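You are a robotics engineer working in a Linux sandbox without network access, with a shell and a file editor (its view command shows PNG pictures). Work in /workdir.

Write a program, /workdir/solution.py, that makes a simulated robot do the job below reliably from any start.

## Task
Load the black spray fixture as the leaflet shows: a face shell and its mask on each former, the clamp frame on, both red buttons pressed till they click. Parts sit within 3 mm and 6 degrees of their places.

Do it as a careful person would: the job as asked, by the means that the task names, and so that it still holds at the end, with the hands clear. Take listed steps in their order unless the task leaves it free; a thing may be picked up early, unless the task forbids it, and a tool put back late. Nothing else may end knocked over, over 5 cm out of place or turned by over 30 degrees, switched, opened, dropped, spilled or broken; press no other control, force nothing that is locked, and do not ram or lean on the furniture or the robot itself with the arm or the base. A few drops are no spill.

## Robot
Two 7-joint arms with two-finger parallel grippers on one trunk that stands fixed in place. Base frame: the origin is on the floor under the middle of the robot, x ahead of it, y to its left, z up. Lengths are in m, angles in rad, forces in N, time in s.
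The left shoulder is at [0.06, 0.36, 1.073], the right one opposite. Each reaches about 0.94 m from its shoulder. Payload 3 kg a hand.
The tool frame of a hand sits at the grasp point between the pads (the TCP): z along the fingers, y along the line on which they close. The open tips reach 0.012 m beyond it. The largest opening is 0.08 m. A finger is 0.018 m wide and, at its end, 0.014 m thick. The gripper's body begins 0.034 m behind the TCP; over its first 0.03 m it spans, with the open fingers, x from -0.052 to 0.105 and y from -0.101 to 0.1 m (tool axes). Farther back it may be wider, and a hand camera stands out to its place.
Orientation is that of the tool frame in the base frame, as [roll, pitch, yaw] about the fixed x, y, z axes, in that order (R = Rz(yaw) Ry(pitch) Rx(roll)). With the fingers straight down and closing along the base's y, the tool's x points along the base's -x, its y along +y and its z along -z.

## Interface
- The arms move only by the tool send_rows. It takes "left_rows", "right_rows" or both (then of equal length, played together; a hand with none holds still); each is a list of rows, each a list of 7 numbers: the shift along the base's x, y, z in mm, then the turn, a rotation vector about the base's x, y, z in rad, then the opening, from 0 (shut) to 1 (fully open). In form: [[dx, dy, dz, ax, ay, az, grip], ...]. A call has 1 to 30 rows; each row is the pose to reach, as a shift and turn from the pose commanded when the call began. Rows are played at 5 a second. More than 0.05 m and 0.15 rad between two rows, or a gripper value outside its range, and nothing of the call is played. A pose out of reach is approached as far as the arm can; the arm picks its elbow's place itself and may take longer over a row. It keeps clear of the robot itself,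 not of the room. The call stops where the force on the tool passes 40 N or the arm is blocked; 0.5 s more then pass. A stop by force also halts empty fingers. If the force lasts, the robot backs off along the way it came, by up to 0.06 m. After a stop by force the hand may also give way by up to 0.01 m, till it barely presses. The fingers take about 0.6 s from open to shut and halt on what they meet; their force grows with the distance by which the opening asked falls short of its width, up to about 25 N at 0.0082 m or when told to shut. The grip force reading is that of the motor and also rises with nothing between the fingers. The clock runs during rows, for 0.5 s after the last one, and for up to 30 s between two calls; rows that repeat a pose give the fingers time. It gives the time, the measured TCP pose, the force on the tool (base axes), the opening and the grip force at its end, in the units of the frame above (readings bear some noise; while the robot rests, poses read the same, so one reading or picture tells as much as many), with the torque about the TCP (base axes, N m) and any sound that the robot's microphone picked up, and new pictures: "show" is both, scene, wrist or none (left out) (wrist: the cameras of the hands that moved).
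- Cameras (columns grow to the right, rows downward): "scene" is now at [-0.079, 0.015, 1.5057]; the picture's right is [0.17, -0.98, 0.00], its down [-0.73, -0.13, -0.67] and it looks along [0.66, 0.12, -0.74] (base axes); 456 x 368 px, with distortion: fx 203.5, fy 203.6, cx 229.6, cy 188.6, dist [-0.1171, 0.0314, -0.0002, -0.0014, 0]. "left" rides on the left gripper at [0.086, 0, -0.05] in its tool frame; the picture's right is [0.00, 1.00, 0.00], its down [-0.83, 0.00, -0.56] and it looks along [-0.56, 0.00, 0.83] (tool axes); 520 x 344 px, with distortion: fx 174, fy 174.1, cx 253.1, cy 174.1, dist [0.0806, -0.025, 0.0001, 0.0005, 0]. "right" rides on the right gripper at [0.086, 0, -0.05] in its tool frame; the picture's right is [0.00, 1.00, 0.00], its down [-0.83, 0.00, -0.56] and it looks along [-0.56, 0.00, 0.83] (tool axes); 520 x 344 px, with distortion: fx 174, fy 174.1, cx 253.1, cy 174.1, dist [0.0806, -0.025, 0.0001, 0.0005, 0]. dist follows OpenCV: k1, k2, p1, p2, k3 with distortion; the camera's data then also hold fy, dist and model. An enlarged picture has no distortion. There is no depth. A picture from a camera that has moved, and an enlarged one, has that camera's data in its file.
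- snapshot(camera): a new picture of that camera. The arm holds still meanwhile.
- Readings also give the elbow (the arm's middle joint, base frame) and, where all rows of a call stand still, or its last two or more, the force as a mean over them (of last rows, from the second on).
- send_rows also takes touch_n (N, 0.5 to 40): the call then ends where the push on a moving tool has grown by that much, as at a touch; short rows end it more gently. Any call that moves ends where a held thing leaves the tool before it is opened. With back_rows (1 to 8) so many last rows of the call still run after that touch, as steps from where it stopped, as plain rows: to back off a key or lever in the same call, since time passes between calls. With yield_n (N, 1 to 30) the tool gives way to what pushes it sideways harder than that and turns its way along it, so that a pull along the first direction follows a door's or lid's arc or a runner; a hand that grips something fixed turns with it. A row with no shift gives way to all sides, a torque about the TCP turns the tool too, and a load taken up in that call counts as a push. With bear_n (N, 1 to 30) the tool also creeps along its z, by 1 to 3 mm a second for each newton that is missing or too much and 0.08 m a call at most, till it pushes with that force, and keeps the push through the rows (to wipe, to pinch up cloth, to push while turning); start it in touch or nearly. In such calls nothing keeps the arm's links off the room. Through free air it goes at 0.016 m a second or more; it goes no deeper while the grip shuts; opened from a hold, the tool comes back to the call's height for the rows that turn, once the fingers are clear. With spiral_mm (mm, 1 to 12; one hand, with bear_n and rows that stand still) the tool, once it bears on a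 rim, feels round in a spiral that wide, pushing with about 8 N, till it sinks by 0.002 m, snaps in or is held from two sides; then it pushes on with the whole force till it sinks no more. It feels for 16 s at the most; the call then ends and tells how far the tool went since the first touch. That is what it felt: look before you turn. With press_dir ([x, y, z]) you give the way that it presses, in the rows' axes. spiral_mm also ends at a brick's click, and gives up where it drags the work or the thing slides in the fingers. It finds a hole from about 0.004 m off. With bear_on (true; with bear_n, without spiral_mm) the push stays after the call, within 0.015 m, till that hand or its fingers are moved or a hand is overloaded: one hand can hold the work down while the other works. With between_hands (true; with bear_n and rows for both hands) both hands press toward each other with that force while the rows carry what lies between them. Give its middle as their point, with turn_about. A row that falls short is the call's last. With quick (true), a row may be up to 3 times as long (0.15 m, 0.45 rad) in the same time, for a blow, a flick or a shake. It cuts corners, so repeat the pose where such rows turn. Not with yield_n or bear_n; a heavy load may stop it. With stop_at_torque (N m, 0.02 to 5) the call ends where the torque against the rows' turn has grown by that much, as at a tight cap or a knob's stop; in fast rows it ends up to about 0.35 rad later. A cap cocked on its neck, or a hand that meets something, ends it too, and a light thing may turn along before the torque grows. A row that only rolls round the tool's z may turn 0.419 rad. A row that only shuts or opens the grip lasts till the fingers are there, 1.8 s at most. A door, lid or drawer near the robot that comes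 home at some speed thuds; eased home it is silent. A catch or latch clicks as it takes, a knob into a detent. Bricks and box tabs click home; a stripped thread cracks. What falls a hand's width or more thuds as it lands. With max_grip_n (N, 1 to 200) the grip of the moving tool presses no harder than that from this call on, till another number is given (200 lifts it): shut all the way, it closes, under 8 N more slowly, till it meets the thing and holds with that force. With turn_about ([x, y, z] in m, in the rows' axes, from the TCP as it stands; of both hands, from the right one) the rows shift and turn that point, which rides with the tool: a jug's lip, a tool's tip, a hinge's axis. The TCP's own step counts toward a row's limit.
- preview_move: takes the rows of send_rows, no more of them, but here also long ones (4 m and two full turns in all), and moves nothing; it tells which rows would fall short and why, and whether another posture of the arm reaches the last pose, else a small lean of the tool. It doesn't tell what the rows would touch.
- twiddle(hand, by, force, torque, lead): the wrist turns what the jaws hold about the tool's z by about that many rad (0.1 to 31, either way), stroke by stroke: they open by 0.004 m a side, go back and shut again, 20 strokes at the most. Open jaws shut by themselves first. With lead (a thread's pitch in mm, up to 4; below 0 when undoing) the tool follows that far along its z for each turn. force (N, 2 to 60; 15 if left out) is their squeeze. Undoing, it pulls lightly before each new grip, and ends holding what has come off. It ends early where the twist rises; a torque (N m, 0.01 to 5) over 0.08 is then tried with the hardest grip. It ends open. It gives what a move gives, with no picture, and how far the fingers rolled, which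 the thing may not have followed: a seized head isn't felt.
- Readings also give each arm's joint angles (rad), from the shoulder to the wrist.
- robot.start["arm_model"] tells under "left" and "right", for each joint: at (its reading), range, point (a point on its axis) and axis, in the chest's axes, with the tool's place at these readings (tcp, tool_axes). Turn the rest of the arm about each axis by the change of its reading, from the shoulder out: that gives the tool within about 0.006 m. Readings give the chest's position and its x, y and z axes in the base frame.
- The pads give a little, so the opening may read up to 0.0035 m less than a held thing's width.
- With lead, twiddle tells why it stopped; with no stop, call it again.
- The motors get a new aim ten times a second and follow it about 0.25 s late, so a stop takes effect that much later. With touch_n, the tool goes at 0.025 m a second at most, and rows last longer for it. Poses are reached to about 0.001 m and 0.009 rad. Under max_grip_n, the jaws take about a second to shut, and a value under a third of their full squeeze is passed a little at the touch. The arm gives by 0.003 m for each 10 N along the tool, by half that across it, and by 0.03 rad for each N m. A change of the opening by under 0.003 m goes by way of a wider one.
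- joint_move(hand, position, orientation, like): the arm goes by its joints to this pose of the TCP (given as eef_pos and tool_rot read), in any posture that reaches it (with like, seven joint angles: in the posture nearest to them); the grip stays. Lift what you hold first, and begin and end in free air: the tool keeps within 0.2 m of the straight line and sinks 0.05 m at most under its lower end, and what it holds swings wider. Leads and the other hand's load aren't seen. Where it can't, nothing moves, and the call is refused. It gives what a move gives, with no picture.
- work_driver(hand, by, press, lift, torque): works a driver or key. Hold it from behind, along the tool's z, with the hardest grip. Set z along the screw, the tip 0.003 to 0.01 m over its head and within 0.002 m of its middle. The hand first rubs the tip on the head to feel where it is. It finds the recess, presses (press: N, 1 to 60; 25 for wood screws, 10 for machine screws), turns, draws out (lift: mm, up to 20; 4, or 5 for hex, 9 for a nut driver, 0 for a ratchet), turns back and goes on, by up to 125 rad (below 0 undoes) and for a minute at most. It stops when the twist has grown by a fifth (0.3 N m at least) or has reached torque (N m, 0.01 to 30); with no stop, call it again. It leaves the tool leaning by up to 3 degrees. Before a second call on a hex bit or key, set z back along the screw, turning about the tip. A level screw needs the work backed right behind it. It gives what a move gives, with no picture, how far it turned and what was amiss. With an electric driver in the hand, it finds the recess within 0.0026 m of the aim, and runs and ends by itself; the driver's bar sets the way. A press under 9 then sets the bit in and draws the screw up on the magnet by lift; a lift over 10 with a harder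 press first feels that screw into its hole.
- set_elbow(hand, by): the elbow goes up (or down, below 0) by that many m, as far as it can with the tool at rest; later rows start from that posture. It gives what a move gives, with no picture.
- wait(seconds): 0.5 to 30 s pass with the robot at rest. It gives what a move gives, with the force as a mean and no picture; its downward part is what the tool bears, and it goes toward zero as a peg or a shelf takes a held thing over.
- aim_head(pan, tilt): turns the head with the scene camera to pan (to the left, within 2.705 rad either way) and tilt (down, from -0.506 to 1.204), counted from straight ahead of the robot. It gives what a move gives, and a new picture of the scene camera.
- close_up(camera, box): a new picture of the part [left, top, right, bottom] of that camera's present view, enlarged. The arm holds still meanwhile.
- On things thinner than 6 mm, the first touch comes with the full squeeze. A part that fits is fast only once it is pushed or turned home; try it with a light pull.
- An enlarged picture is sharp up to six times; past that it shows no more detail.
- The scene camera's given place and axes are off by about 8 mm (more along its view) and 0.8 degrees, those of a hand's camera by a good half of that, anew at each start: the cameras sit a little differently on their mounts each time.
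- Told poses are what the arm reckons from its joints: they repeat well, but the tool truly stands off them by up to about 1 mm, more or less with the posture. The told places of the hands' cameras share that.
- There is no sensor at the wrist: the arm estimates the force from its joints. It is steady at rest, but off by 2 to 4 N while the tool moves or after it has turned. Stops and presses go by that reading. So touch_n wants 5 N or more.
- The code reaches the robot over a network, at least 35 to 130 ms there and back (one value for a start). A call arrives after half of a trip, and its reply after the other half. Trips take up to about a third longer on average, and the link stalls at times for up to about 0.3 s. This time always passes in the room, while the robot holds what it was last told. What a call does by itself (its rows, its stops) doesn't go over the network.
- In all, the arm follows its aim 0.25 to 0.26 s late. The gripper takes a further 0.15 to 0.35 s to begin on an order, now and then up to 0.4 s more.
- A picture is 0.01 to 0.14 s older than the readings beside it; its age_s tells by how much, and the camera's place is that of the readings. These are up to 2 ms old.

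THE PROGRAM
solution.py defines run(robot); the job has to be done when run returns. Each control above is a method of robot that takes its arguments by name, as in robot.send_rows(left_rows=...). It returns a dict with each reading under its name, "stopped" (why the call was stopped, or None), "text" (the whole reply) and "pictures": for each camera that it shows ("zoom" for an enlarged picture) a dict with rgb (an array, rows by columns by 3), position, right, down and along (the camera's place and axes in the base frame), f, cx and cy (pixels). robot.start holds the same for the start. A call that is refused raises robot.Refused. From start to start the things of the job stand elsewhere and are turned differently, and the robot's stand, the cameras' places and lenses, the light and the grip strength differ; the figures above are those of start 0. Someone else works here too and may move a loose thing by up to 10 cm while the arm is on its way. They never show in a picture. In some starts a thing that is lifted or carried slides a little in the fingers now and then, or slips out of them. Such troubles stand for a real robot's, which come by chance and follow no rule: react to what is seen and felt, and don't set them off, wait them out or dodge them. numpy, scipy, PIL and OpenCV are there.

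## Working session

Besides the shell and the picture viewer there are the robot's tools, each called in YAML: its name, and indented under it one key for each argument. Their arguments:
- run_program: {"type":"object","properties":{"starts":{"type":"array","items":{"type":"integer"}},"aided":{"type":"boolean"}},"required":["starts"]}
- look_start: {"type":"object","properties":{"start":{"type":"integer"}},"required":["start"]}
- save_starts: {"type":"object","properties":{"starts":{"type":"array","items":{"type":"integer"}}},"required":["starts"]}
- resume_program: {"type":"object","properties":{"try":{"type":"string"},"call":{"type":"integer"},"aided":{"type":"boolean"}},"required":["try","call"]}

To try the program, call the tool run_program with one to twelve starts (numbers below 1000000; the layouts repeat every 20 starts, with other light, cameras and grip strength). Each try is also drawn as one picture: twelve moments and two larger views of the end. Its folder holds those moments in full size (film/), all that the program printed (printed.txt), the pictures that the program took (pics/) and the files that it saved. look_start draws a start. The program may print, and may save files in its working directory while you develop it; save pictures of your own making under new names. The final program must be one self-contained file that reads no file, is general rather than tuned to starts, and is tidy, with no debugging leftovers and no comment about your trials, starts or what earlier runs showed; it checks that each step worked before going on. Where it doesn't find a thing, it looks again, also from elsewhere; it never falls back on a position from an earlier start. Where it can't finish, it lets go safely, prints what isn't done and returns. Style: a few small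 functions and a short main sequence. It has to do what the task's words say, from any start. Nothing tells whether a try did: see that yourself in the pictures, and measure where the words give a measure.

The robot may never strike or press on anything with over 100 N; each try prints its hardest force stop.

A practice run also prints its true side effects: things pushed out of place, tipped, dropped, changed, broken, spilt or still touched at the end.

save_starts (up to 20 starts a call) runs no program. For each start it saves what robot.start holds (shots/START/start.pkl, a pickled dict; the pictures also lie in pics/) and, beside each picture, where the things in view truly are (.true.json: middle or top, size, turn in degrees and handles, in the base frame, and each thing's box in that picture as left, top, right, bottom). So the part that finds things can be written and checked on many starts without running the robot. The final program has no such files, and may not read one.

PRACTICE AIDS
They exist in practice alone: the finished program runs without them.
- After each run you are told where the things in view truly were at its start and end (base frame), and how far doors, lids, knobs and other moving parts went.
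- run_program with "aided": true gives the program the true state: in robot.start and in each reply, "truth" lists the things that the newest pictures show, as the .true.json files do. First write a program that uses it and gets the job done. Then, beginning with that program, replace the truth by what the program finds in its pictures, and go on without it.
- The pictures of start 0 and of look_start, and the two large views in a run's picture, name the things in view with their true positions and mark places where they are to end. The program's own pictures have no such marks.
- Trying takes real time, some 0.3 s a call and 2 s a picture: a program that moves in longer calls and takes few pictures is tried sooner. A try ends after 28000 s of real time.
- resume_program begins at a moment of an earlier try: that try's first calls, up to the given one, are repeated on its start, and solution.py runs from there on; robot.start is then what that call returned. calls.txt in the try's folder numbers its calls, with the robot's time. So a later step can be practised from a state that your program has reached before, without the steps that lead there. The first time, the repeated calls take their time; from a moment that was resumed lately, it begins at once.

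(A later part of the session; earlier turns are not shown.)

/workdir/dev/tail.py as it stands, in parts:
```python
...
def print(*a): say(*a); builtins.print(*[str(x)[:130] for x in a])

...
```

run_program:
  starts: [500,501,502,503,504,505,506,507,508,509]

```text
start 500: the program ran to its end; ended at 580 s after 404 calls; force stops 0; side effects: none; picture: runs/038_start500/film.png
truly, at the start (base frame, m): white face shell middle [0.49, -0.154, 0.762], turned -82.0 degrees; brass eye mask middle [0.687, 0.346, 0.765], turned -100.0 degrees; white face shell middle [0.486, -0.221, 0.762], turned -109.0 degrees; brass eye mask middle [0.822, 0.443, 0.765], turned -94.0 degrees; white face shell middle [0.572, -0.159, 0.762], turned -102.0 degrees; steel mouth mask middle [0.69, 0.497, 0.763], turned 110.0 degrees; white face shell middle [0.592, -0.225, 0.762], turned 1.0 degrees; steel mouth mask middle [0.819, 0.359, 0.765], turned -90.0 degrees; blue clamp frame middle [0.711, 0.114, 0.769], turned -105.0 degrees; red clamp button middle [0.759, -0.191, 0.761], turned 125.0 degrees; red clamp button middle [0.721, -0.098, 0.761], turned -111.0 degrees; steel paint mask with 9 windows middle [0.4, 0.2, 0.76], turned -104.0 degrees; wooden rest middle [0.711, 0.114, 0.756], turned -105.0 degrees; tray of face shells middle [0.53, -0.19, 0.757], turned -94.0 degrees; red stop button of the right fume booth middle [0.508, 0.598, 0.985], slid to -0.0 (shut 0.0, open 0.004); steel paint mask with 15 windows middle [0.41, 0.45, 0.761], turned -84.0 degrees
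truly, at the end (base frame, m): white face shell middle [0.59, 0.134, 0.77], turned -90.0 degrees; brass eye mask middle [0.59, 0.202, 0.777], turned -90.0 degrees; white face shell middle [0.59, 0.202, 0.77], turned -90.0 degrees; brass eye mask middle [0.59, 0.134, 0.777], turned -90.0 degrees; white face shell middle [0.589, -0.002, 0.77], turned -90.0 degrees; steel mouth mask middle [0.59, -0.002, 0.777], turned -90.0 degrees; white face shell middle [0.589, 0.066, 0.77], turned -90.0 degrees; steel mouth mask middle [0.59, 0.066, 0.777], turned -90.0 degrees; blue clamp frame middle [0.59, 0.099, 0.788], turned 90.0 degrees; red clamp button middle [0.59, -0.052, 0.808], turned 126.0 degrees; red clamp button middle [0.59, 0.252, 0.808], turned -114.0 degrees; green start button of the right fume booth middle [0.508, 0.604, 0.898], slid to -0.0 (shut 0.0, open 0.004); steel paint mask with 15 windows middle [0.41, 0.45, 0.761], turned -84.0 degrees; fan speed knob of the right fume booth middle [0.505, 0.598, 0.82], turned to 0.0 degrees (shut 0.0, open 120.0); small red tray middle [0.368, 0.71, 0.764], turned -86.0 degrees
truly, parts that move: red stop button of the right fume booth slides from 0 (shut) to 4 (open) mm: -0 at the start, -0 to -0 on the way, -0 at the end; green start button of the right fume booth slides from 0 (shut) to 4 (open) mm: -0 at the start, -0 to -0 on the way, -0 at the end; fan speed knob of the right fume booth turns from 0 (shut) to 120 (open) degrees: 0 at the start, 0 to 0 on the way, 0 at the end
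The fixture is loaded.

start 501: the program ran to its end; ended at 565 s after 395 calls; force stops 0; side effects: none; picture: runs/038_start501/film.png
truly, at the start (base frame, m): white face shell middle [0.508, -0.144, 0.762], turned -80.0 degrees; brass eye mask middle [0.61, 0.399, 0.765], turned -90.0 degrees; white face shell middle [0.505, -0.212, 0.762], turned -107.0 degrees; brass eye mask middle [0.732, 0.478, 0.765], turned -95.0 degrees; white face shell middle [0.59, -0.147, 0.762], turned -100.0 degrees; steel mouth mask middle [0.614, 0.483, 0.765], turned -96.0 degrees; white face shell middle [0.587, -0.215, 0.762], turned -72.0 degrees; steel mouth mask middle [0.728, 0.394, 0.765], turned -91.0 degrees; blue clamp frame middle [0.723, 0.095, 0.769], turned -97.0 degrees; red clamp button middle [0.759, -0.238, 0.761], turned 69.0 degrees; red clamp button middle [0.696, -0.117, 0.761], turned 49.0 degrees; tray of face shells middle [0.549, -0.18, 0.757], turned -92.0 degrees; wooden rest middle [0.723, 0.095, 0.756], turned -97.0 degrees; steel paint mask with 9 windows middle [0.4, 0.2, 0.76], turned -104.0 degrees; masking leaflet middle [0.91, -0.013, 0.883], turned -89.0 degrees
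truly, at the end (base frame, m): white face shell middle [0.589, 0.134, 0.77], turned -90.0 degrees; brass eye mask middle [0.59, 0.202, 0.777], turned -90.0 degrees; white face shell middle [0.589, -0.002, 0.77], turned -90.0 degrees; brass eye mask middle [0.59, 0.134, 0.777], turned -90.0 degrees; white face shell middle [0.589, 0.066, 0.77], turned -89.0 degrees; steel mouth mask middle [0.59, -0.002, 0.777], turned -90.0 degrees; white face shell middle [0.589, 0.202, 0.77], turned -90.0 degrees; steel mouth mask middle [0.59, 0.066, 0.777], turned -90.0 degrees; blue clamp frame middle [0.59, 0.1, 0.788], turned 90.0 degrees; red clamp button middle [0.59, -0.052, 0.808], turned 67.0 degrees; red clamp button middle [0.59, 0.252, 0.808], turned 47.0 degrees; red stop button of the right fume booth middle [0.508, 0.598, 0.985], slid to -0.0 (shut 0.0, open 0.004); green start button of the right fume booth middle [0.508, 0.604, 0.898], slid to -0.0 (shut 0.0, open 0.004); fan speed knob of the right fume booth middle [0.505, 0.598, 0.82], turned to 0.0 degrees (shut 0.0, open 120.0); steel paint mask with 15 windows middle [0.41, 0.45, 0.761], turned -84.0 degrees; small red tray middle [0.368, 0.71, 0.764], turned -86.0 degrees
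truly, parts that move: red stop button of the right fume booth slides from 0 (shut) to 4 (open) mm: -0 at the start, -0 to -0 on the way, -0 at the end; green start button of the right fume booth slides from 0 (shut) to 4 (open) mm: -0 at the start, -0 to -0 on the way, -0 at the end; fan speed knob of the right fume booth turns from 0 (shut) to 120 (open) degrees: 0 at the start, 0 to 0 on the way, 0 at the end
The fixture is loaded.

start 502: the program ran to its end; ended at 530 s after 379 calls; force stops 0; side effects: none; picture: runs/038_start502/film.png
truly, at the start (base frame, m): white face shell middle [0.45, -0.156, 0.762], turned 39.0 degrees; brass eye mask middle [0.508, 0.35, 0.762], turned -159.0 degrees; white face shell middle [0.476, -0.228, 0.762], turned -96.0 degrees; brass eye mask middle [0.688, 0.475, 0.765], turned -87.0 degrees; white face shell middle [0.546, -0.147, 0.762], turned -89.0 degrees; steel mouth mask middle [0.57, 0.465, 0.765], turned -88.0 degrees; white face shell middle [0.557, -0.215, 0.762], turned -61.0 degrees; steel mouth mask middle [0.695, 0.391, 0.765], turned -83.0 degrees; blue clamp frame middle [0.679, 0.132, 0.769], turned -82.0 degrees; red clamp button middle [0.737, -0.068, 0.761], turned -44.0 degrees; red clamp button middle [0.759, -0.195, 0.761], turned 167.0 degrees; steel paint mask with 9 windows middle [0.35, 0.2, 0.76], turned -104.0 degrees; wooden rest middle [0.679, 0.132, 0.756], turned -82.0 degrees; tray of face shells middle [0.512, -0.188, 0.757], turned -81.0 degrees; masking leaflet middle [0.883, 0.065, 0.883], turned -90.0 degrees
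truly, at the end (base frame, m): white face shell middle [0.539, -0.002, 0.77], turned -89.0 degrees; brass eye mask middle [0.54, 0.134, 0.777], turned -90.0 degrees; white face shell middle [0.54, 0.202, 0.77], turned -90.0 degrees; brass eye mask middle [0.54, 0.202, 0.777], turned -90.0 degrees; white face shell middle [0.539, 0.066, 0.77], turned -90.0 degrees; steel mouth mask middle [0.54, -0.002, 0.777], turned -90.0 degrees; white face shell middle [0.539, 0.134, 0.77], turned -90.0 degrees; steel mouth mask middle [0.54, 0.066, 0.777], turned -90.0 degrees; blue clamp frame middle [0.54, 0.1, 0.788], turned -90.0 degrees; red clamp button middle [0.54, -0.052, 0.806], turned -43.0 degrees; red clamp button middle [0.54, 0.252, 0.806], turned 171.0 degrees; red stop button of the right fume booth middle [0.458, 0.598, 0.985], slid to -0.0 (shut 0.0, open 0.004); green start button of the right fume booth middle [0.458, 0.604, 0.898], slid to -0.0 (shut 0.0, open 0.004); fan speed knob of the right fume booth middle [0.455, 0.598, 0.82], turned to 0.0 degrees (shut 0.0, open 120.0); steel paint mask with 15 windows middle [0.36, 0.45, 0.761], turned -84.0 degrees; small red tray middle [0.318, 0.71, 0.764], turned -86.0 degrees
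truly, parts that move: red stop button of the right fume booth slides from 0 (shut) to 4 (open) mm: -0 at the start, -0 to -0 on the way, -0 at the end; green start button of the right fume booth slides from 0 (shut) to 4 (open) mm: -0 at the start, -0 to -0 on the way, -0 at the end; fan speed knob of the right fume booth turns from 0 (shut) to 120 (open) degrees: 0 at the start, 0 to 0 on the way, 0 at the end
The fixture is loaded.

start 503: the program ran to its end; ended at 563 s after 394 calls; force stops 0; side effects: none; picture: runs/038_start503/film.png
truly, at the start (base frame, m): white face shell middle [0.501, -0.147, 0.762], turned -15.0 degrees; brass eye mask middle [0.64, 0.377, 0.765], turned -74.0 degrees; white face shell middle [0.523, -0.219, 0.762], turned -108.0 degrees; brass eye mask middle [0.737, 0.484, 0.765], turned -79.0 degrees; white face shell middle [0.609, -0.156, 0.762], turned -101.0 degrees; steel mouth mask middle [0.622, 0.459, 0.765], turned -80.0 degrees; white face shell middle [0.605, -0.225, 0.762], turned -73.0 degrees; steel mouth mask middle [0.755, 0.402, 0.765], turned -75.0 degrees; blue clamp frame middle [0.727, 0.08, 0.769], turned -94.0 degrees; red clamp button middle [0.703, -0.226, 0.761], turned -143.0 degrees; red clamp button middle [0.754, -0.236, 0.761], turned 46.0 degrees; tray of face shells middle [0.567, -0.188, 0.757], turned -93.0 degrees; steel paint mask with 9 windows middle [0.4, 0.2, 0.76], turned -104.0 degrees; wooden rest middle [0.727, 0.08, 0.756], turned -94.0 degrees
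truly, at the end (base frame, m): white face shell middle [0.589, -0.002, 0.77], turned -90.0 degrees; brass eye mask middle [0.59, 0.202, 0.777], turned -90.0 degrees; white face shell middle [0.589, 0.202, 0.77], turned -91.0 degrees; brass eye mask middle [0.59, 0.134, 0.777], turned -90.0 degrees; white face shell middle [0.589, 0.066, 0.77], turned -90.0 degrees; steel mouth mask middle [0.59, -0.002, 0.777], turned -90.0 degrees; white face shell middle [0.589, 0.134, 0.77], turned -89.0 degrees; steel mouth mask middle [0.59, 0.066, 0.777], turned -90.0 degrees; blue clamp frame middle [0.59, 0.1, 0.788], turned -90.0 degrees; red clamp button middle [0.59, 0.252, 0.806], turned -145.0 degrees; red clamp button middle [0.59, -0.052, 0.806], turned 47.0 degrees; green start button of the right fume booth middle [0.508, 0.604, 0.898], slid to -0.0 (shut 0.0, open 0.004); fan speed knob of the right fume booth middle [0.505, 0.598, 0.82], turned to 0.0 degrees (shut 0.0, open 120.0); steel paint mask with 15 windows middle [0.41, 0.45, 0.761], turned -84.0 degrees; small red tray middle [0.368, 0.71, 0.764], turned -86.0 degrees
truly, parts that move: red stop button of the right fume booth slides from 0 (shut) to 4 (open) mm: -0 at the start, -0 to -0 on the way, -0 at the end; green start button of the right fume booth slides from 0 (shut) to 4 (open) mm: -0 at the start, -0 to -0 on the way, -0 at the end; fan speed knob of the right fume booth turns from 0 (shut) to 120 (open) degrees: 0 at the start, 0 to 0 on the way, 0 at the end
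The fixture is loaded.

start 504: the program ran to its end; ended at 666 s after 412 calls; force stops 0; side effects: none; picture: runs/038_start504/film.png
truly, at the start (base frame, m): white face shell middle [0.509, -0.161, 0.762], turned -78.0 degrees; brass eye mask middle [0.613, 0.398, 0.765], turned -87.0 degrees; white face shell middle [0.509, -0.229, 0.762], turned -105.0 degrees; brass eye mask middle [0.732, 0.481, 0.765], turned -92.0 degrees; white face shell middle [0.591, -0.161, 0.762], turned -98.0 degrees; steel mouth mask middle [0.597, 0.515, 0.765], turned -86.0 degrees; white face shell middle [0.591, -0.229, 0.762], turned -70.0 degrees; steel mouth mask middle [0.747, 0.393, 0.765], turned -88.0 degrees; blue clamp frame middle [0.697, 0.125, 0.769], turned -91.0 degrees; red clamp button middle [0.696, -0.231, 0.761], turned 137.0 degrees; red clamp button middle [0.692, -0.077, 0.761], turned -128.0 degrees; wooden rest middle [0.697, 0.125, 0.756], turned -91.0 degrees; tray of face shells middle [0.551, -0.195, 0.757], turned -90.0 degrees; steel paint mask with 9 windows middle [0.4, 0.2, 0.76], turned -104.0 degrees; tray of face masks middle [0.673, 0.439, 0.757], turned -90.0 degrees; masking leaflet middle [0.91, -0.039, 0.883], turned -97.0 degrees
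truly, at the end (base frame, m): white face shell middle [0.589, 0.066, 0.77], turned -90.0 degrees; brass eye mask middle [0.59, 0.202, 0.777], turned -90.0 degrees; white face shell middle [0.589, 0.202, 0.77], turned -90.0 degrees; brass eye mask middle [0.59, 0.134, 0.777], turned -90.0 degrees; white face shell middle [0.589, -0.002, 0.77], turned -89.0 degrees; steel mouth mask middle [0.59, -0.002, 0.777], turned -90.0 degrees; white face shell middle [0.589, 0.134, 0.77], turned -89.0 degrees; steel mouth mask middle [0.59, 0.066, 0.777], turned -90.0 degrees; blue clamp frame middle [0.59, 0.1, 0.788], turned -90.0 degrees; red clamp button middle [0.59, -0.052, 0.806], turned 135.0 degrees; red clamp button middle [0.59, 0.252, 0.808], turned -126.0 degrees; red stop button of the right fume booth middle [0.508, 0.598, 0.985], slid to -0.0 (shut 0.0, open 0.004); green start button of the right fume booth middle [0.508, 0.604, 0.898], slid to -0.0 (shut 0.0, open 0.004); steel paint mask with 15 windows middle [0.41, 0.45, 0.761], turned -84.0 degrees; fan speed knob of the right fume booth middle [0.505, 0.598, 0.82], turned to 0.0 degrees (shut 0.0, open 120.0); small red tray middle [0.368, 0.71, 0.764], turned -86.0 degrees
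truly, parts that move: red stop button of the right fume booth slides from 0 (shut) to 4 (open) mm: -0 at the start, -0 to -0 on the way, -0 at the end; green start button of the right fume booth slides from 0 (shut) to 4 (open) mm: -0 at the start, -0 to -0 on the way, -0 at the end; fan speed knob of the right fume booth turns from 0 (shut) to 120 (open) degrees: 0 at the start, 0 to 0 on the way, 0 at the end
Trouble: the left arm was stopped (stopped in row 4 (left hand): the arm was blocked; the commanded pose is now the measured one)
The fixture is loaded.

start 505: the program ran to its end; ended at 549 s after 382 calls; force stops 0; side effects: none; picture: runs/038_start505/film.png
truly, at the start (base frame, m): white face shell middle [0.469, -0.164, 0.762], turned -68.0 degrees; brass eye mask middle [0.661, 0.367, 0.765], turned -91.0 degrees; white face shell middle [0.481, -0.23, 0.762], turned -95.0 degrees; brass eye mask middle [0.785, 0.442, 0.765], turned -96.0 degrees; white face shell middle [0.55, -0.149, 0.762], turned -88.0 degrees; steel mouth mask middle [0.667, 0.451, 0.765], turned -97.0 degrees; white face shell middle [0.562, -0.216, 0.762], turned -60.0 degrees; steel mouth mask middle [0.779, 0.359, 0.765], turned -92.0 degrees; blue clamp frame middle [0.724, 0.113, 0.769], turned -91.0 degrees; red clamp button middle [0.708, -0.145, 0.761], turned -96.0 degrees; red clamp button middle [0.705, -0.226, 0.761], turned 179.0 degrees; red stop button of the right fume booth middle [0.508, 0.598, 0.985], slid to -0.0 (shut 0.0, open 0.004); green start button of the right fume booth middle [0.508, 0.604, 0.898], slid to -0.0 (shut 0.0, open 0.004); fan speed knob of the right fume booth middle [0.505, 0.598, 0.82], turned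 to 0.0 degrees (shut 0.0, open 120.0); steel paint mask with 15 windows middle [0.41, 0.45, 0.761], turned -84.0 degrees; small red tray middle [0.368, 0.71, 0.764], turned -86.0 degrees
truly, at the end (base frame, m): brass eye mask middle [0.59, 0.202, 0.777], turned -90.0 degrees; brass eye mask middle [0.59, 0.134, 0.777], turned -90.0 degrees; steel mouth mask middle [0.59, -0.002, 0.777], turned -90.0 degrees; white face shell middle [0.589, 0.202, 0.77], turned -91.0 degrees; steel mouth mask middle [0.59, 0.066, 0.777], turned -90.0 degrees; blue clamp frame middle [0.59, 0.099, 0.788], turned -90.0 degrees; red clamp button middle [0.59, -0.052, 0.808], turned -95.0 degrees; red clamp button middle [0.59, 0.252, 0.806], turned -179.0 degrees; red stop button of the right fume booth middle [0.508, 0.598, 0.985], slid to -0.0 (shut 0.0, open 0.004); green start button of the right fume booth middle [0.508, 0.604, 0.898], slid to -0.0 (shut 0.0, open 0.004); fan speed knob of the right fume booth middle [0.505, 0.598, 0.82], turned to 0.0 degrees (shut 0.0, open 120.0); steel paint mask with 15 windows middle [0.41, 0.45, 0.761], turned -84.0 degrees; small red tray middle [0.368, 0.71, 0.764], turned -86.0 degrees
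truly, parts that move: red stop button of the right fume booth slides from 0 (shut) to 4 (open) mm: -0 at the start, -0 to -0 on the way, -0 at the end; green start button of the right fume booth slides from 0 (shut) to 4 (open) mm: -0 at the start, -0 to -0 on the way, -0 at the end; fan speed knob of the right fume booth turns from 0 (shut) to 120 (open) degrees: 0 at the start, 0 to 0 on the way, 0 at the end
The fixture is loaded.

start 506: the program ran to its end; ended at 593 s after 398 calls; force stops 0; side effects: none; picture: runs/038_start506/film.png
truly, at the start (base frame, m): white face shell middle [0.505, -0.156, 0.762], turned -74.0 degrees; brass eye mask middle [0.597, 0.383, 0.765], turned -92.0 degrees; white face shell middle [0.509, -0.223, 0.762], turned -101.0 degrees; brass eye mask middle [0.721, 0.456, 0.765], turned -97.0 degrees; white face shell middle [0.586, -0.15, 0.762], turned -94.0 degrees; steel mouth mask middle [0.604, 0.466, 0.765], turned -98.0 degrees; white face shell middle [0.616, -0.226, 0.762], turned 104.0 degrees; steel mouth mask middle [0.714, 0.373, 0.765], turned -93.0 degrees; blue clamp frame middle [0.695, 0.1, 0.769], turned -90.0 degrees; red clamp button middle [0.71, -0.119, 0.761], turned 109.0 degrees; red clamp button middle [0.804, -0.179, 0.761], turned 179.0 degrees; wooden rest middle [0.695, 0.1, 0.756], turned -90.0 degrees; tray of face shells middle [0.549, -0.187, 0.757], turned -86.0 degrees; masking leaflet middle [0.924, 0.068, 0.883], turned -92.0 degrees; steel paint mask with 9 windows middle [0.4, 0.2, 0.76], turned -104.0 degrees; tray of face masks middle [0.659, 0.42, 0.757], turned -95.0 degrees
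truly, at the end (base frame, m): white face shell middle [0.589, 0.134, 0.77], turned -91.0 degrees; brass eye mask middle [0.59, 0.202, 0.777], turned -90.0 degrees; white face shell middle [0.589, 0.202, 0.77], turned -91.0 degrees; brass eye mask middle [0.59, 0.134, 0.777], turned -90.0 degrees; white face shell middle [0.589, 0.066, 0.77], turned -90.0 degrees; steel mouth mask middle [0.59, -0.002, 0.777], turned -90.0 degrees; white face shell middle [0.589, -0.002, 0.77], turned -91.0 degrees; steel mouth mask middle [0.59, 0.066, 0.777], turned -90.0 degrees; blue clamp frame middle [0.59, 0.1, 0.788], turned -90.0 degrees; red clamp button middle [0.59, 0.252, 0.808], turned 110.0 degrees; red clamp button middle [0.59, -0.052, 0.806], turned -179.0 degrees; red stop button of the right fume booth middle [0.508, 0.598, 0.985], slid to -0.0 (shut 0.0, open 0.004); green start button of the right fume booth middle [0.508, 0.604, 0.898], slid to -0.0 (shut 0.0, open 0.004); fan speed knob of the right fume booth middle [0.505, 0.598, 0.82], turned to 0.0 degrees (shut 0.0, open 120.0); steel paint mask with 15 windows middle [0.41, 0.45, 0.761], turned -84.0 degrees; small red tray middle [0.368, 0.71, 0.764], turned -86.0 degrees
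truly, parts that move: red stop button of the right fume booth slides from 0 (shut) to 4 (open) mm: -0 at the start, -0 to -0 on the way, -0 at the end; green start button of the right fume booth slides from 0 (shut) to 4 (open) mm: -0 at the start, -0 to -0 on the way, -0 at the end; fan speed knob of the right fume booth turns from 0 (shut) to 120 (open) degrees: 0 at the start, 0 to 0 on the way, 0 at the end
The fixture is loaded.

start 507: the program ran to its end; ended at 584 s after 389 calls; force stops 0; side effects: none; picture: runs/038_start507/film.png
truly, at the start (base frame, m): white face shell middle [0.496, -0.132, 0.762], turned -122.0 degrees; brass eye mask middle [0.642, 0.36, 0.765], turned -73.0 degrees; white face shell middle [0.508, -0.214, 0.762], turned -105.0 degrees; brass eye mask middle [0.737, 0.47, 0.765], turned -78.0 degrees; white face shell middle [0.59, -0.146, 0.762], turned -98.0 degrees; steel mouth mask middle [0.622, 0.442, 0.765], turned -79.0 degrees; white face shell middle [0.59, -0.214, 0.762], turned -70.0 degrees; steel mouth mask middle [0.757, 0.389, 0.765], turned -74.0 degrees; blue clamp frame middle [0.715, 0.083, 0.769], turned -81.0 degrees; red clamp button middle [0.823, -0.263, 0.761], turned -130.0 degrees; red clamp button middle [0.695, -0.186, 0.761], turned 31.0 degrees; red stop button of the right fume booth middle [0.508, 0.598, 0.985], slid to -0.0 (shut 0.0, open 0.004); green start button of the right fume booth middle [0.508, 0.604, 0.898], slid to -0.0 (shut 0.0, open 0.004); fan speed knob of the right fume booth middle [0.505, 0.598, 0.82], turned to 0.0 degrees (shut 0.0, open 120.0); small red tray middle [0.368, 0.71, 0.764], turned -86.0 degrees; steel paint mask with 15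 windows middle [0.41, 0.45, 0.761], turned -84.0 degrees
truly, at the end (base frame, m): brass eye mask middle [0.59, 0.202, 0.777], turned -90.0 degrees; white face shell middle [0.589, 0.202, 0.77], turned -90.0 degrees; brass eye mask middle [0.59, 0.134, 0.777], turned -90.0 degrees; white face shell middle [0.589, 0.066, 0.77], turned -90.0 degrees; steel mouth mask middle [0.59, 0.066, 0.777], turned -90.0 degrees; white face shell middle [0.59, 0.134, 0.77], turned -90.0 degrees; steel mouth mask middle [0.59, -0.002, 0.777], turned -90.0 degrees; blue clamp frame middle [0.59, 0.1, 0.788], turned -90.0 degrees; red clamp button middle [0.59, -0.052, 0.806], turned -131.0 degrees; red clamp button middle [0.59, 0.252, 0.806], turned 30.0 degrees; red stop button of the right fume booth middle [0.508, 0.598, 0.985], slid to -0.0 (shut 0.0, open 0.004); green start button of the right fume booth middle [0.508, 0.604, 0.898], slid to -0.0 (shut 0.0, open 0.004); steel paint mask with 15 windows middle [0.41, 0.45, 0.761], turned -84.0 degrees; fan speed knob of the right fume booth middle [0.505, 0.598, 0.82], turned to 0.0 degrees (shut 0.0, open 120.0); small red tray middle [0.368, 0.71, 0.764], turned -86.0 degrees
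truly, parts that move: red stop button of the right fume booth slides from 0 (shut) to 4 (open) mm: -0 at the start, -0 to -0 on the way, -0 at the end; green start button of the right fume booth slides from 0 (shut) to 4 (open) mm: -0 at the start, -0 to -0 on the way, -0 at the end; fan speed knob of the right fume booth turns from 0 (shut) to 120 (open) degrees: 0 at the start, 0 to 0 on the way, 0 at the end
The fixture is loaded.

start 508: the program ran to its end; ended at 635 s after 424 calls; force stops 0; side effects: none; picture: runs/038_start508/film.png
truly, at the start (base frame, m): white face shell middle [0.535, -0.157, 0.762], turned -82.0 degrees; brass eye mask middle [0.688, 0.364, 0.765], turned -75.0 degrees; white face shell middle [0.53, -0.224, 0.762], turned -109.0 degrees; brass eye mask middle [0.785, 0.472, 0.765], turned -80.0 degrees; white face shell middle [0.617, -0.163, 0.762], turned -102.0 degrees; steel mouth mask middle [0.641, 0.494, 0.763], turned -95.0 degrees; white face shell middle [0.612, -0.231, 0.762], turned -74.0 degrees; steel mouth mask middle [0.803, 0.39, 0.765], turned -76.0 degrees; blue clamp frame middle [0.726, 0.079, 0.769], turned -100.0 degrees; red clamp button middle [0.726, -0.252, 0.761], turned -138.0 degrees; red clamp button middle [0.405, -0.195, 0.761], turned -41.0 degrees; steel paint mask with 9 windows middle [0.4, 0.2, 0.76], turned -104.0 degrees; tray of face shells middle [0.575, -0.194, 0.757], turned -94.0 degrees; wooden rest middle [0.726, 0.079, 0.756], turned -100.0 degrees
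truly, at the end (base frame, m): white face shell middle [0.589, 0.066, 0.77], turned -90.0 degrees; brass eye mask middle [0.59, 0.202, 0.777], turned -90.0 degrees; white face shell middle [0.589, 0.202, 0.77], turned -90.0 degrees; brass eye mask middle [0.59, 0.134, 0.777], turned -90.0 degrees; white face shell middle [0.589, 0.134, 0.77], turned -90.0 degrees; steel mouth mask middle [0.59, -0.002, 0.777], turned -90.0 degrees; white face shell middle [0.589, -0.002, 0.77], turned -89.0 degrees; steel mouth mask middle [0.59, 0.066, 0.777], turned -90.0 degrees; blue clamp frame middle [0.59, 0.1, 0.788], turned 90.0 degrees; red clamp button middle [0.59, -0.052, 0.808], turned -141.0 degrees; red clamp button middle [0.59, 0.252, 0.808], turned -43.0 degrees; red stop button of the right fume booth middle [0.508, 0.598, 0.985], slid to -0.0 (shut 0.0, open 0.004); green start button of the right fume booth middle [0.508, 0.604, 0.898], slid to -0.0 (shut 0.0, open 0.004); fan speed knob of the right fume booth middle [0.505, 0.598, 0.82], turned to 0.0 degrees (shut 0.0, open 120.0); steel paint mask with 15 windows middle [0.41, 0.45, 0.761], turned -84.0 degrees; small red tray middle [0.368, 0.71, 0.764], turned -86.0 degrees
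truly, parts that move: red stop button of the right fume booth slides from 0 (shut) to 4 (open) mm: -0 at the start, -0 to -0 on the way, -0 at the end; green start button of the right fume booth slides from 0 (shut) to 4 (open) mm: -0 at the start, -0 to -0 on the way, -0 at the end; fan speed knob of the right fume booth turns from 0 (shut) to 120 (open) degrees: 0 at the start, 0 to 0 on the way, 0 at the end
Trouble: a face shell is not where it was
The fixture is loaded.

start 509: the program ran to its end; ended at 548 s after 370 calls; force stops 0; side effects: none; picture: runs/038_start509/film.png
truly, at the start (base frame, m): white face shell middle [0.481, -0.157, 0.762], turned 0.0 degrees; brass eye mask middle [0.575, 0.4, 0.765], turned -93.0 degrees; white face shell middle [0.471, -0.226, 0.762], turned -102.0 degrees; brass eye mask middle [0.702, 0.471, 0.765], turned -98.0 degrees; white face shell middle [0.549, -0.154, 0.762], turned -95.0 degrees; steel mouth mask middle [0.584, 0.484, 0.765], turned -99.0 degrees; white face shell middle [0.553, -0.222, 0.762], turned -67.0 degrees; steel mouth mask middle [0.693, 0.388, 0.765], turned -94.0 degrees; blue clamp frame middle [0.665, 0.144, 0.769], turned -100.0 degrees; red clamp button middle [0.644, -0.128, 0.761], turned 11.0 degrees; red clamp button middle [0.367, -0.233, 0.761], turned 47.0 degrees; tray of face shells middle [0.511, -0.19, 0.757], turned -87.0 degrees; wooden rest middle [0.665, 0.144, 0.756], turned -100.0 degrees; steel paint mask with 9 windows middle [0.35, 0.2, 0.76], turned -104.0 degrees; masking leaflet middle [0.895, 0.072, 0.883], turned -99.0 degrees
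truly, at the end (base frame, m): white face shell middle [0.539, 0.202, 0.77], turned -91.0 degrees; brass eye mask middle [0.54, 0.202, 0.777], turned -90.0 degrees; white face shell middle [0.539, 0.066, 0.77], turned -90.0 degrees; brass eye mask middle [0.54, 0.134, 0.777], turned -90.0 degrees; white face shell middle [0.539, -0.002, 0.77], turned -90.0 degrees; steel mouth mask middle [0.54, -0.002, 0.777], turned -90.0 degrees; white face shell middle [0.539, 0.134, 0.77], turned -90.0 degrees; steel mouth mask middle [0.54, 0.066, 0.777], turned -90.0 degrees; blue clamp frame middle [0.54, 0.1, 0.788], turned 90.0 degrees; red clamp button middle [0.54, -0.052, 0.806], turned 11.0 degrees; red clamp button middle [0.54, 0.252, 0.808], turned 47.0 degrees; red stop button of the right fume booth middle [0.458, 0.598, 0.985], slid to -0.0 (shut 0.0, open 0.004); green start button of the right fume booth middle [0.458, 0.604, 0.898], slid to -0.0 (shut 0.0, open 0.004); fan speed knob of the right fume booth middle [0.455, 0.598, 0.82], turned to 0.0 degrees (shut 0.0, open 120.0); steel paint mask with 15 windows middle [0.36, 0.45, 0.761], turned -84.0 degrees; small red tray middle [0.318, 0.71, 0.764], turned -86.0 degrees
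truly, parts that move: red stop button of the right fume booth slides from 0 (shut) to 4 (open) mm: -0 at the start, -0 to -0 on the way, -0 at the end; green start button of the right fume booth slides from 0 (shut) to 4 (open) mm: -0 at the start, -0 to -0 on the way, -0 at the end; fan speed knob of the right fume booth turns from 0 (shut) to 120 (open) degrees: 0 at the start, 0 to 0 on the way, 0 at the end
The fixture is loaded.
```

```bash
cd /workdir/runs/038_start504; ls; ls pics | wc -l; grep -n -i "block" calls.txt | cut -c1-400; head -5 calls.txt | cut -c1-300
```

```text
calls.txt
film
film.png
pics
printed.txt
solution.py
368
1 2.4 s send_rows
2 4.2 s send_rows
3 5.3 s set_elbow
4 7.3 s send_rows
5 9.2 s send_rows
```

View /workdir/runs/038_start504/film.png

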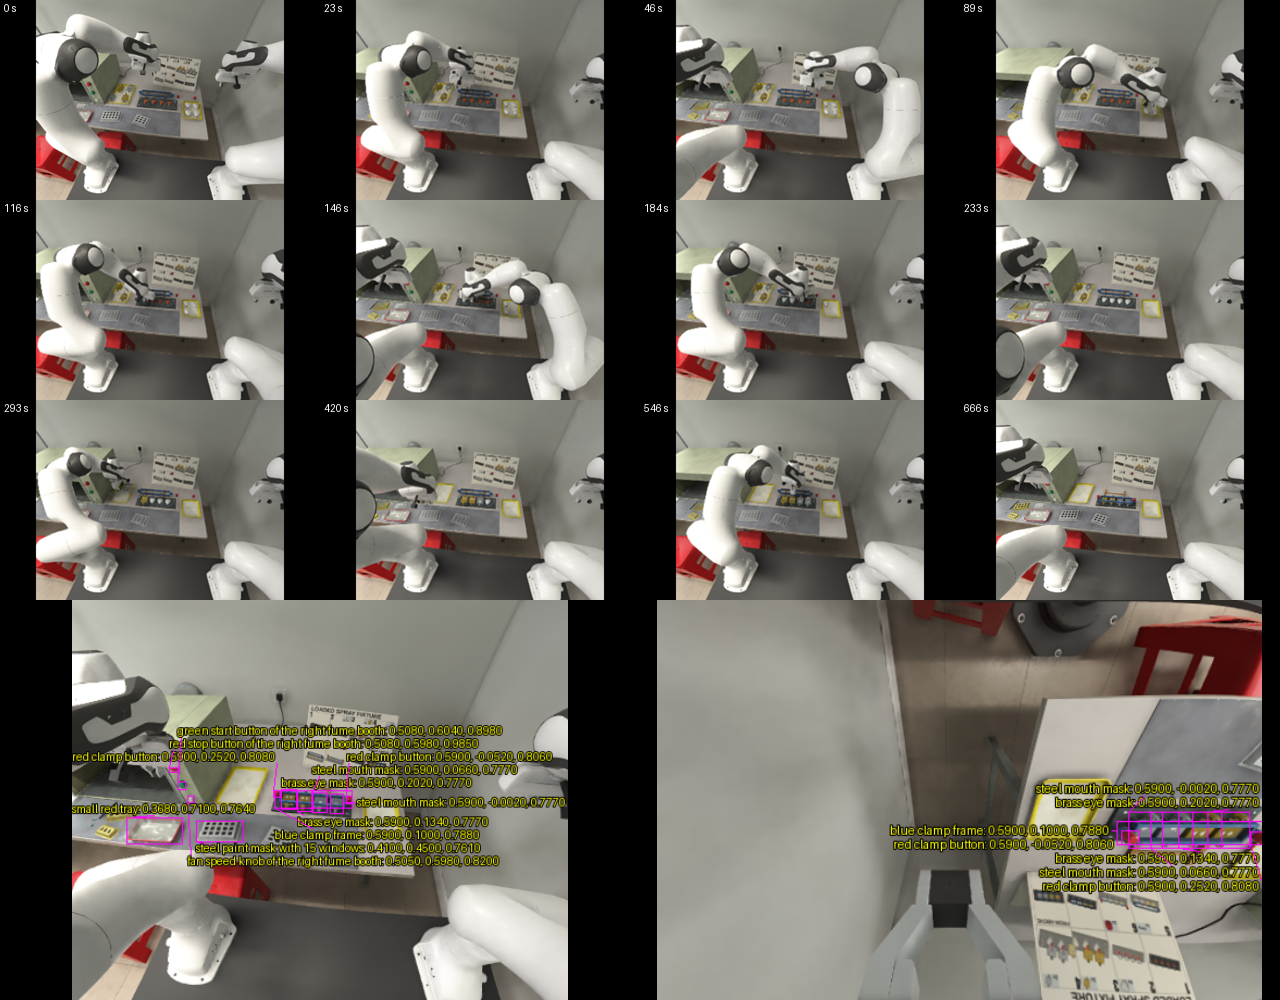

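```bash
cd /workdir/runs/038_start504; awk '$2>330 && $2<480' calls.txt | tr '\n' ';' | cut -c1-5000; echo; ls pics | grep png | tr '\n' ' ' | cut -c1-4000; ls film
```

```text
220 333.4 s send_rows;221 333.5 s close_up;222 337.6 s send_rows;223 337.7 s close_up;224 339.7 s send_rows;225 342.1 s send_rows;226 343.8 s send_rows;227 348.9 s send_rows;228 351.3 s send_rows;229 351.5 s close_up;230 352.8 s send_rows;231 354.8 s send_rows;232 357.2 s send_rows;233 360.2 s send_rows;234 361.9 s send_rows;235 362.0 s close_up;236 366.4 s send_rows;237 368.3 s send_rows;238 369.2 s set_elbow;239 369.3 s close_up;240 369.5 s close_up;241 369.6 s close_up;242 369.8 s close_up;243 369.9 s close_up;244 370.1 s close_up;245 370.2 s close_up;246 375.6 s send_rows;247 376.9 s send_rows;248 377.8 s set_elbow;249 379.5 s send_rows;250 379.6 s close_up;251 382.1 s send_rows;252 383.4 s send_rows;253 384.4 s send_rows;254 388.1 s send_rows;255 389.9 s send_rows;256 391.0 s set_elbow;257 391.2 s close_up;258 391.6 s close_up;259 392.0 s close_up;260 392.7 s close_up;261 392.9 s close_up;262 393.2 s close_up;263 393.3 s close_up;264 393.5 s close_up;265 393.7 s close_up;266 393.8 s close_up;267 393.9 s close_up;268 420.2 s send_rows;269 420.3 s close_up;270 422.8 s send_rows;271 422.9 s close_up;272 431.5 s send_rows;273 431.7 s close_up;274 434.1 s send_rows;275 434.3 s close_up;276 448.5 s send_rows;277 448.6 s close_up;278 451.1 s send_rows;279 451.2 s close_up;280 460.1 s send_rows;281 460.2 s close_up;282 462.7 s send_rows;283 462.8 s close_up;284 469.2 s send_rows;285 469.4 s close_up;286 471.8 s send_rows;287 471.9 s close_up;

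000_left.png 000_right.png 000_scene.png 008_scene.png 009_zoom.png 011_zoom.png 014_zoom.png 017_zoom.png 019_zoom.png 022_zoom.png 029_zoom.png 031_zoom.png 034_zoom.png 036_zoom.png 039_zoom.png 044_zoom.png 045_zoom.png 046_zoom.png 047_zoom.png 048_zoom.png 049_zoom.png 050_zoom.png 051_zoom.png 052_zoom.png 053_zoom.png 055_zoom.png 056_zoom.png 057_zoom.png 058_zoom.png 059_zoom.png 060_zoom.png 062_zoom.png 063_zoom.png 064_zoom.png 066_zoom.png 067_zoom.png 068_zoom.png 072_zoom.png 075_zoom.png 083_zoom.png 090_zoom.png 095_zoom.png 096_zoom.png 097_zoom.png 098_zoom.png 099_zoom.png 100_zoom.png 101_zoom.png 104_zoom.png 106_zoom.png 114_zoom.png 121_zoom.png 125_zoom.png 126_zoom.png 127_zoom.png 128_zoom.png 129_zoom.png 131_zoom.png 132_zoom.png 135_zoom.png 138_zoom.png 145_zoom.png 151_zoom.png 156_zoom.png 157_zoom.png 158_zoom.png 159_zoom.png 160_zoom.png 161_zoom.png 162_zoom.png 164_zoom.png 167_zoom.png 172_zoom.png 179_zoom.png 184_zoom.png 185_zoom.png 186_zoom.png 187_zoom.png 188_zoom.png 189_zoom.png 190_zoom.png 196_zoom.png 198_zoom.png 204_zoom.png 210_zoom.png 215_zoom.png 216_zoom.png 217_zoom.png 218_zoom.png 219_zoom.png 220_zoom.png 221_zoom.png 226_zoom.png 229_zoom.png 235_zoom.png 242_zoom.png 246_zoom.png 247_zoom.png 248_zoom.png 249_zoom.png 250_zoom.png 251_zoom.png 252_zoom.png 256_zoom.png 258_zoom.png 265_zoom.png 271_zoom.png 276_zoom.png 277_zoom.png 278_zoom.png 279_zoom.png 280_zoom.png 281_zoom.png 282_zoom.png 287_zoom.png 295_zoom.png 296_zoom.png 297_zoom.png 298_zoom.png 299_zoom.png 300_zoom.png 301_zoom.png 302_zoom.png 303_zoom.png 304_zoom.png 305_zoom.png 308_zoom.png 310_zoom.png 312_zoom.png 314_zoom.png 317_zoom.png 319_zoom.png 321_zoom.png 323_zoom.png 325_zoom.png 327_zoom.png 332_zoom.png 334_zoom.png 340_zoom.png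 347_zoom.png 351_zoom.png 352_zoom.png 353_zoom.png 354_zoom.png 355_zoom.png 356_zoom.png 357_zoom.png 361_zoom.png 362_zoom.png 365_zoom.png 366_zoom.png 371_zoom.png 372_zoom.png 379_zoom.png 380_zoom.png 385_zoom.png 386_zoom.png 387_zoom.png 388_zoom.png 389_zoom.png 390_zoom.png 391_zoom.png 395_zoom.png 397_zoom.png 403_zoom.png 410_zoom.png 419_zoom.png 420_zoom.png 421_zoom.png 422_zoom.png 423_zoom.png 424_zoom.png 425_zoom.png 429_zoom.png 431_zoom.png 437_zoom.png 443_zoom.png 452_zoom.png 453_zoom.png 454_zoom.png 455_zoom.png 456_zoom.png 457_zoom.png 458_zoom.png 
00_0s.png
01_23s.png
02_46s.png
03_89s.png
04_116s.png
05_146s.png
06_184s.png
07_233s.png
08_293s.png
09_420s.png
10_546s.png
11_666s.png
```

```bash
cd /workdir; cat > solution.py <<'EOF'
import numpy as np, pickle
def run(robot):
    s=robot.start
    for k,v in s.items():
        if k not in('pictures','arm_model','truth'): print(k,str(v)[:900])
    pickle.dump({k:v for k,v in s.items() if k!='pictures'},open('s.pkl','wb'))
    r=robot.aim_head(pan=0.6,tilt=0.7)
    robot.close_up(camera='scene',box=[100,50,356,300])
    robot.snapshot(camera='left')
    robot.snapshot(camera='right')
EOF
```

```text
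(no output)
```

resume_program:
  try: "038_start504"
  call: 251

```text
start 504: the program ran to its end; ended at 384 s after 4 calls; force stops 0; side effects: none; picture: runs/039_start504/film.png
truly, at the start (base frame, m): white face shell middle [0.509, -0.161, 0.762], turned -78.0 degrees; brass eye mask middle [0.613, 0.398, 0.765], turned -87.0 degrees; white face shell middle [0.509, -0.229, 0.762], turned -105.0 degrees; brass eye mask middle [0.732, 0.481, 0.765], turned -92.0 degrees; white face shell middle [0.591, -0.161, 0.762], turned -98.0 degrees; steel mouth mask middle [0.597, 0.515, 0.765], turned -86.0 degrees; white face shell middle [0.591, -0.229, 0.762], turned -70.0 degrees; steel mouth mask middle [0.747, 0.393, 0.765], turned -88.0 degrees; blue clamp frame middle [0.697, 0.125, 0.769], turned -91.0 degrees; red clamp button middle [0.696, -0.231, 0.761], turned 137.0 degrees; red clamp button middle [0.692, -0.077, 0.761], turned -128.0 degrees; wooden rest middle [0.697, 0.125, 0.756], turned -91.0 degrees; tray of face shells middle [0.551, -0.195, 0.757], turned -90.0 degrees; steel paint mask with 9 windows middle [0.4, 0.2, 0.76], turned -104.0 degrees; tray of face masks middle [0.673, 0.439, 0.757], turned -90.0 degrees; masking leaflet middle [0.91, -0.039, 0.883], turned -97.0 degrees
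truly, at the end (base frame, m): white face shell middle [0.589, 0.066, 0.77], turned -90.0 degrees; brass eye mask middle [0.59, 0.202, 0.777], turned -90.0 degrees; brass eye mask middle [0.59, 0.134, 0.777], turned -90.0 degrees; white face shell middle [0.589, -0.002, 0.77], turned -89.0 degrees; steel mouth mask middle [0.597, 0.515, 0.765], turned -86.0 degrees; steel mouth mask middle [0.59, 0.066, 0.777], turned -90.0 degrees; blue clamp frame middle [0.697, 0.125, 0.769], turned -91.0 degrees; red clamp button middle [0.696, -0.231, 0.761], turned 137.0 degrees; red clamp button middle [0.692, -0.077, 0.761], turned -128.0 degrees; tray of face masks middle [0.673, 0.439, 0.757], turned -90.0 degrees; fan speed knob of the right fume booth middle [0.505, 0.598, 0.82], turned to 0.0 degrees (shut 0.0, open 120.0); green start button of the right fume booth middle [0.508, 0.604, 0.898], slid to -0.0 (shut 0.0, open 0.004); red stop button of the right fume booth middle [0.508, 0.598, 0.985], slid to -0.0 (shut 0.0, open 0.004); steel paint mask with 15 windows middle [0.41, 0.45, 0.761], turned -84.0 degrees; steel paint mask with 4 windows middle [0.475, 0.76, 0.759], turned -90.0 degrees; small red tray middle [0.368, 0.71, 0.764], turned -86.0 degrees
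truly, parts that move: red stop button of the right fume booth slides from 0 (shut) to 4 (open) mm: -0 at the start, -0 to -0 on the way, -0 at the end; green start button of the right fume booth slides from 0 (shut) to 4 (open) mm: -0 at the start, -0 to -0 on the way, -0 at the end; fan speed knob of the right fume booth turns from 0 (shut) to 120 (open) degrees: 0 at the start, 0 to 0 on the way, 0 at the end
stopped stopped in row 4 (left hand): the arm was blocked; the commanded pose is now the measured one
text clock: 382.1
left_eef_pos: [0.6004, 0.4914, 0.8429]
left_tool_rot: [-3.138, 0.0, -1.506]
left_ft_force: [0.7, 0.0, -1.4]
left_moment: [-0.08, 0.21, -0.02]
left_gripper_width: 0.075
left_grasp_force: 0.0
left_joint angles: [-0.888, 0.489, 0.63, 2.178, -0.497, 0.614, 1.737]
left_elbow: [0.2282, 0.49, 1.321]
right_eef_pos: [0.3304, -0.4801, 1.1233]
right_tool_rot: [3.14, 0.004, 3.14]
right_ft_force: [-0.5, 1.1, 1.0]
right_moment: [0.09, -0.05, 0.03]
right_gripper_width: 0.0504
right_grasp_force: 0.0
right_joint angles: [-0.155, -0.878, -0.209, 2.667, -0.162, 1.342, -0.251]
right_elbow: [-0.1319, -0.3471, 1.337]
left joints allow a turn about the tool's z of: [5.76, -1.396]
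the left wrist leant on something, up to 24 N
chest position: [-0.0001, -0.0003, 1.0731]
chest axes: [[1.0, 0.0, 0.0001], [0.0, 1.0, 0.0002], [-0.0001, -0.0002, 1.0]]
head pan, tilt: [0.101, 0.829]
stops so far: 1
stopped
clock 382.1
left_eef_pos [0.6004, 0.4914, 0.8429]
left_tool_rot [-3.138, 0.0, -1.506]
left_ft_force [0.7, 0.0, -1.4]
left_moment [-0.08, 0.21, -0.02]
left_gripper_width 0.075
left_grasp_force 0.0
left_joint angles [-0.888, 0.489, 0.63, 2.178, -0.497, 0.614, 1.737]
left_elbow [0.2282, 0.49, 1.321]
right_eef_pos [0.3304, -0.4801, 1.1233]
right_tool_rot [3.14, 0.004, 3.14]
right_ft_force [-0.5, 1.1, 1.0]
right_moment [0.09, -0.05, 0.03]
right_gripper_width 0.0504
right_grasp_force 0.0
right_joint angles [-0.155, -0.878, -0.209, 2.667, -0.162, 1.342, -0.251]
right_elbow [-0.1319, -0.3471, 1.337]
left joints allow a turn about the tool's z of [5.76, -1.396]
the left wrist leant on something, up to 24 N 
chest position [-0.0001, -0.0003, 1.0731]
chest axes [[1.0, 0.0, 0.0001], [0.0, 1.0, 0.0002], [-0.0001, -0.0002, 1.0]]
head pan, tilt [0.101, 0.829]
stops so far 1
stopped in row 4 (left hand) the arm was blocked; the commanded pose is now the measured one
```

```bash
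cd /workdir/runs/039_start504; ls . pics | tail -30; grep -rl "leant" /workdir/runs/*/*.txt | head
```

```text
.:
calls.txt
film
film.png
pics
printed.txt
s.pkl
solution.py

pics:
291_scene.json
291_scene.png
292_zoom.json
292_zoom.png
293_left.json
293_left.png
294_right.json
294_right.png
/workdir/runs/039_start504/printed.txt
```

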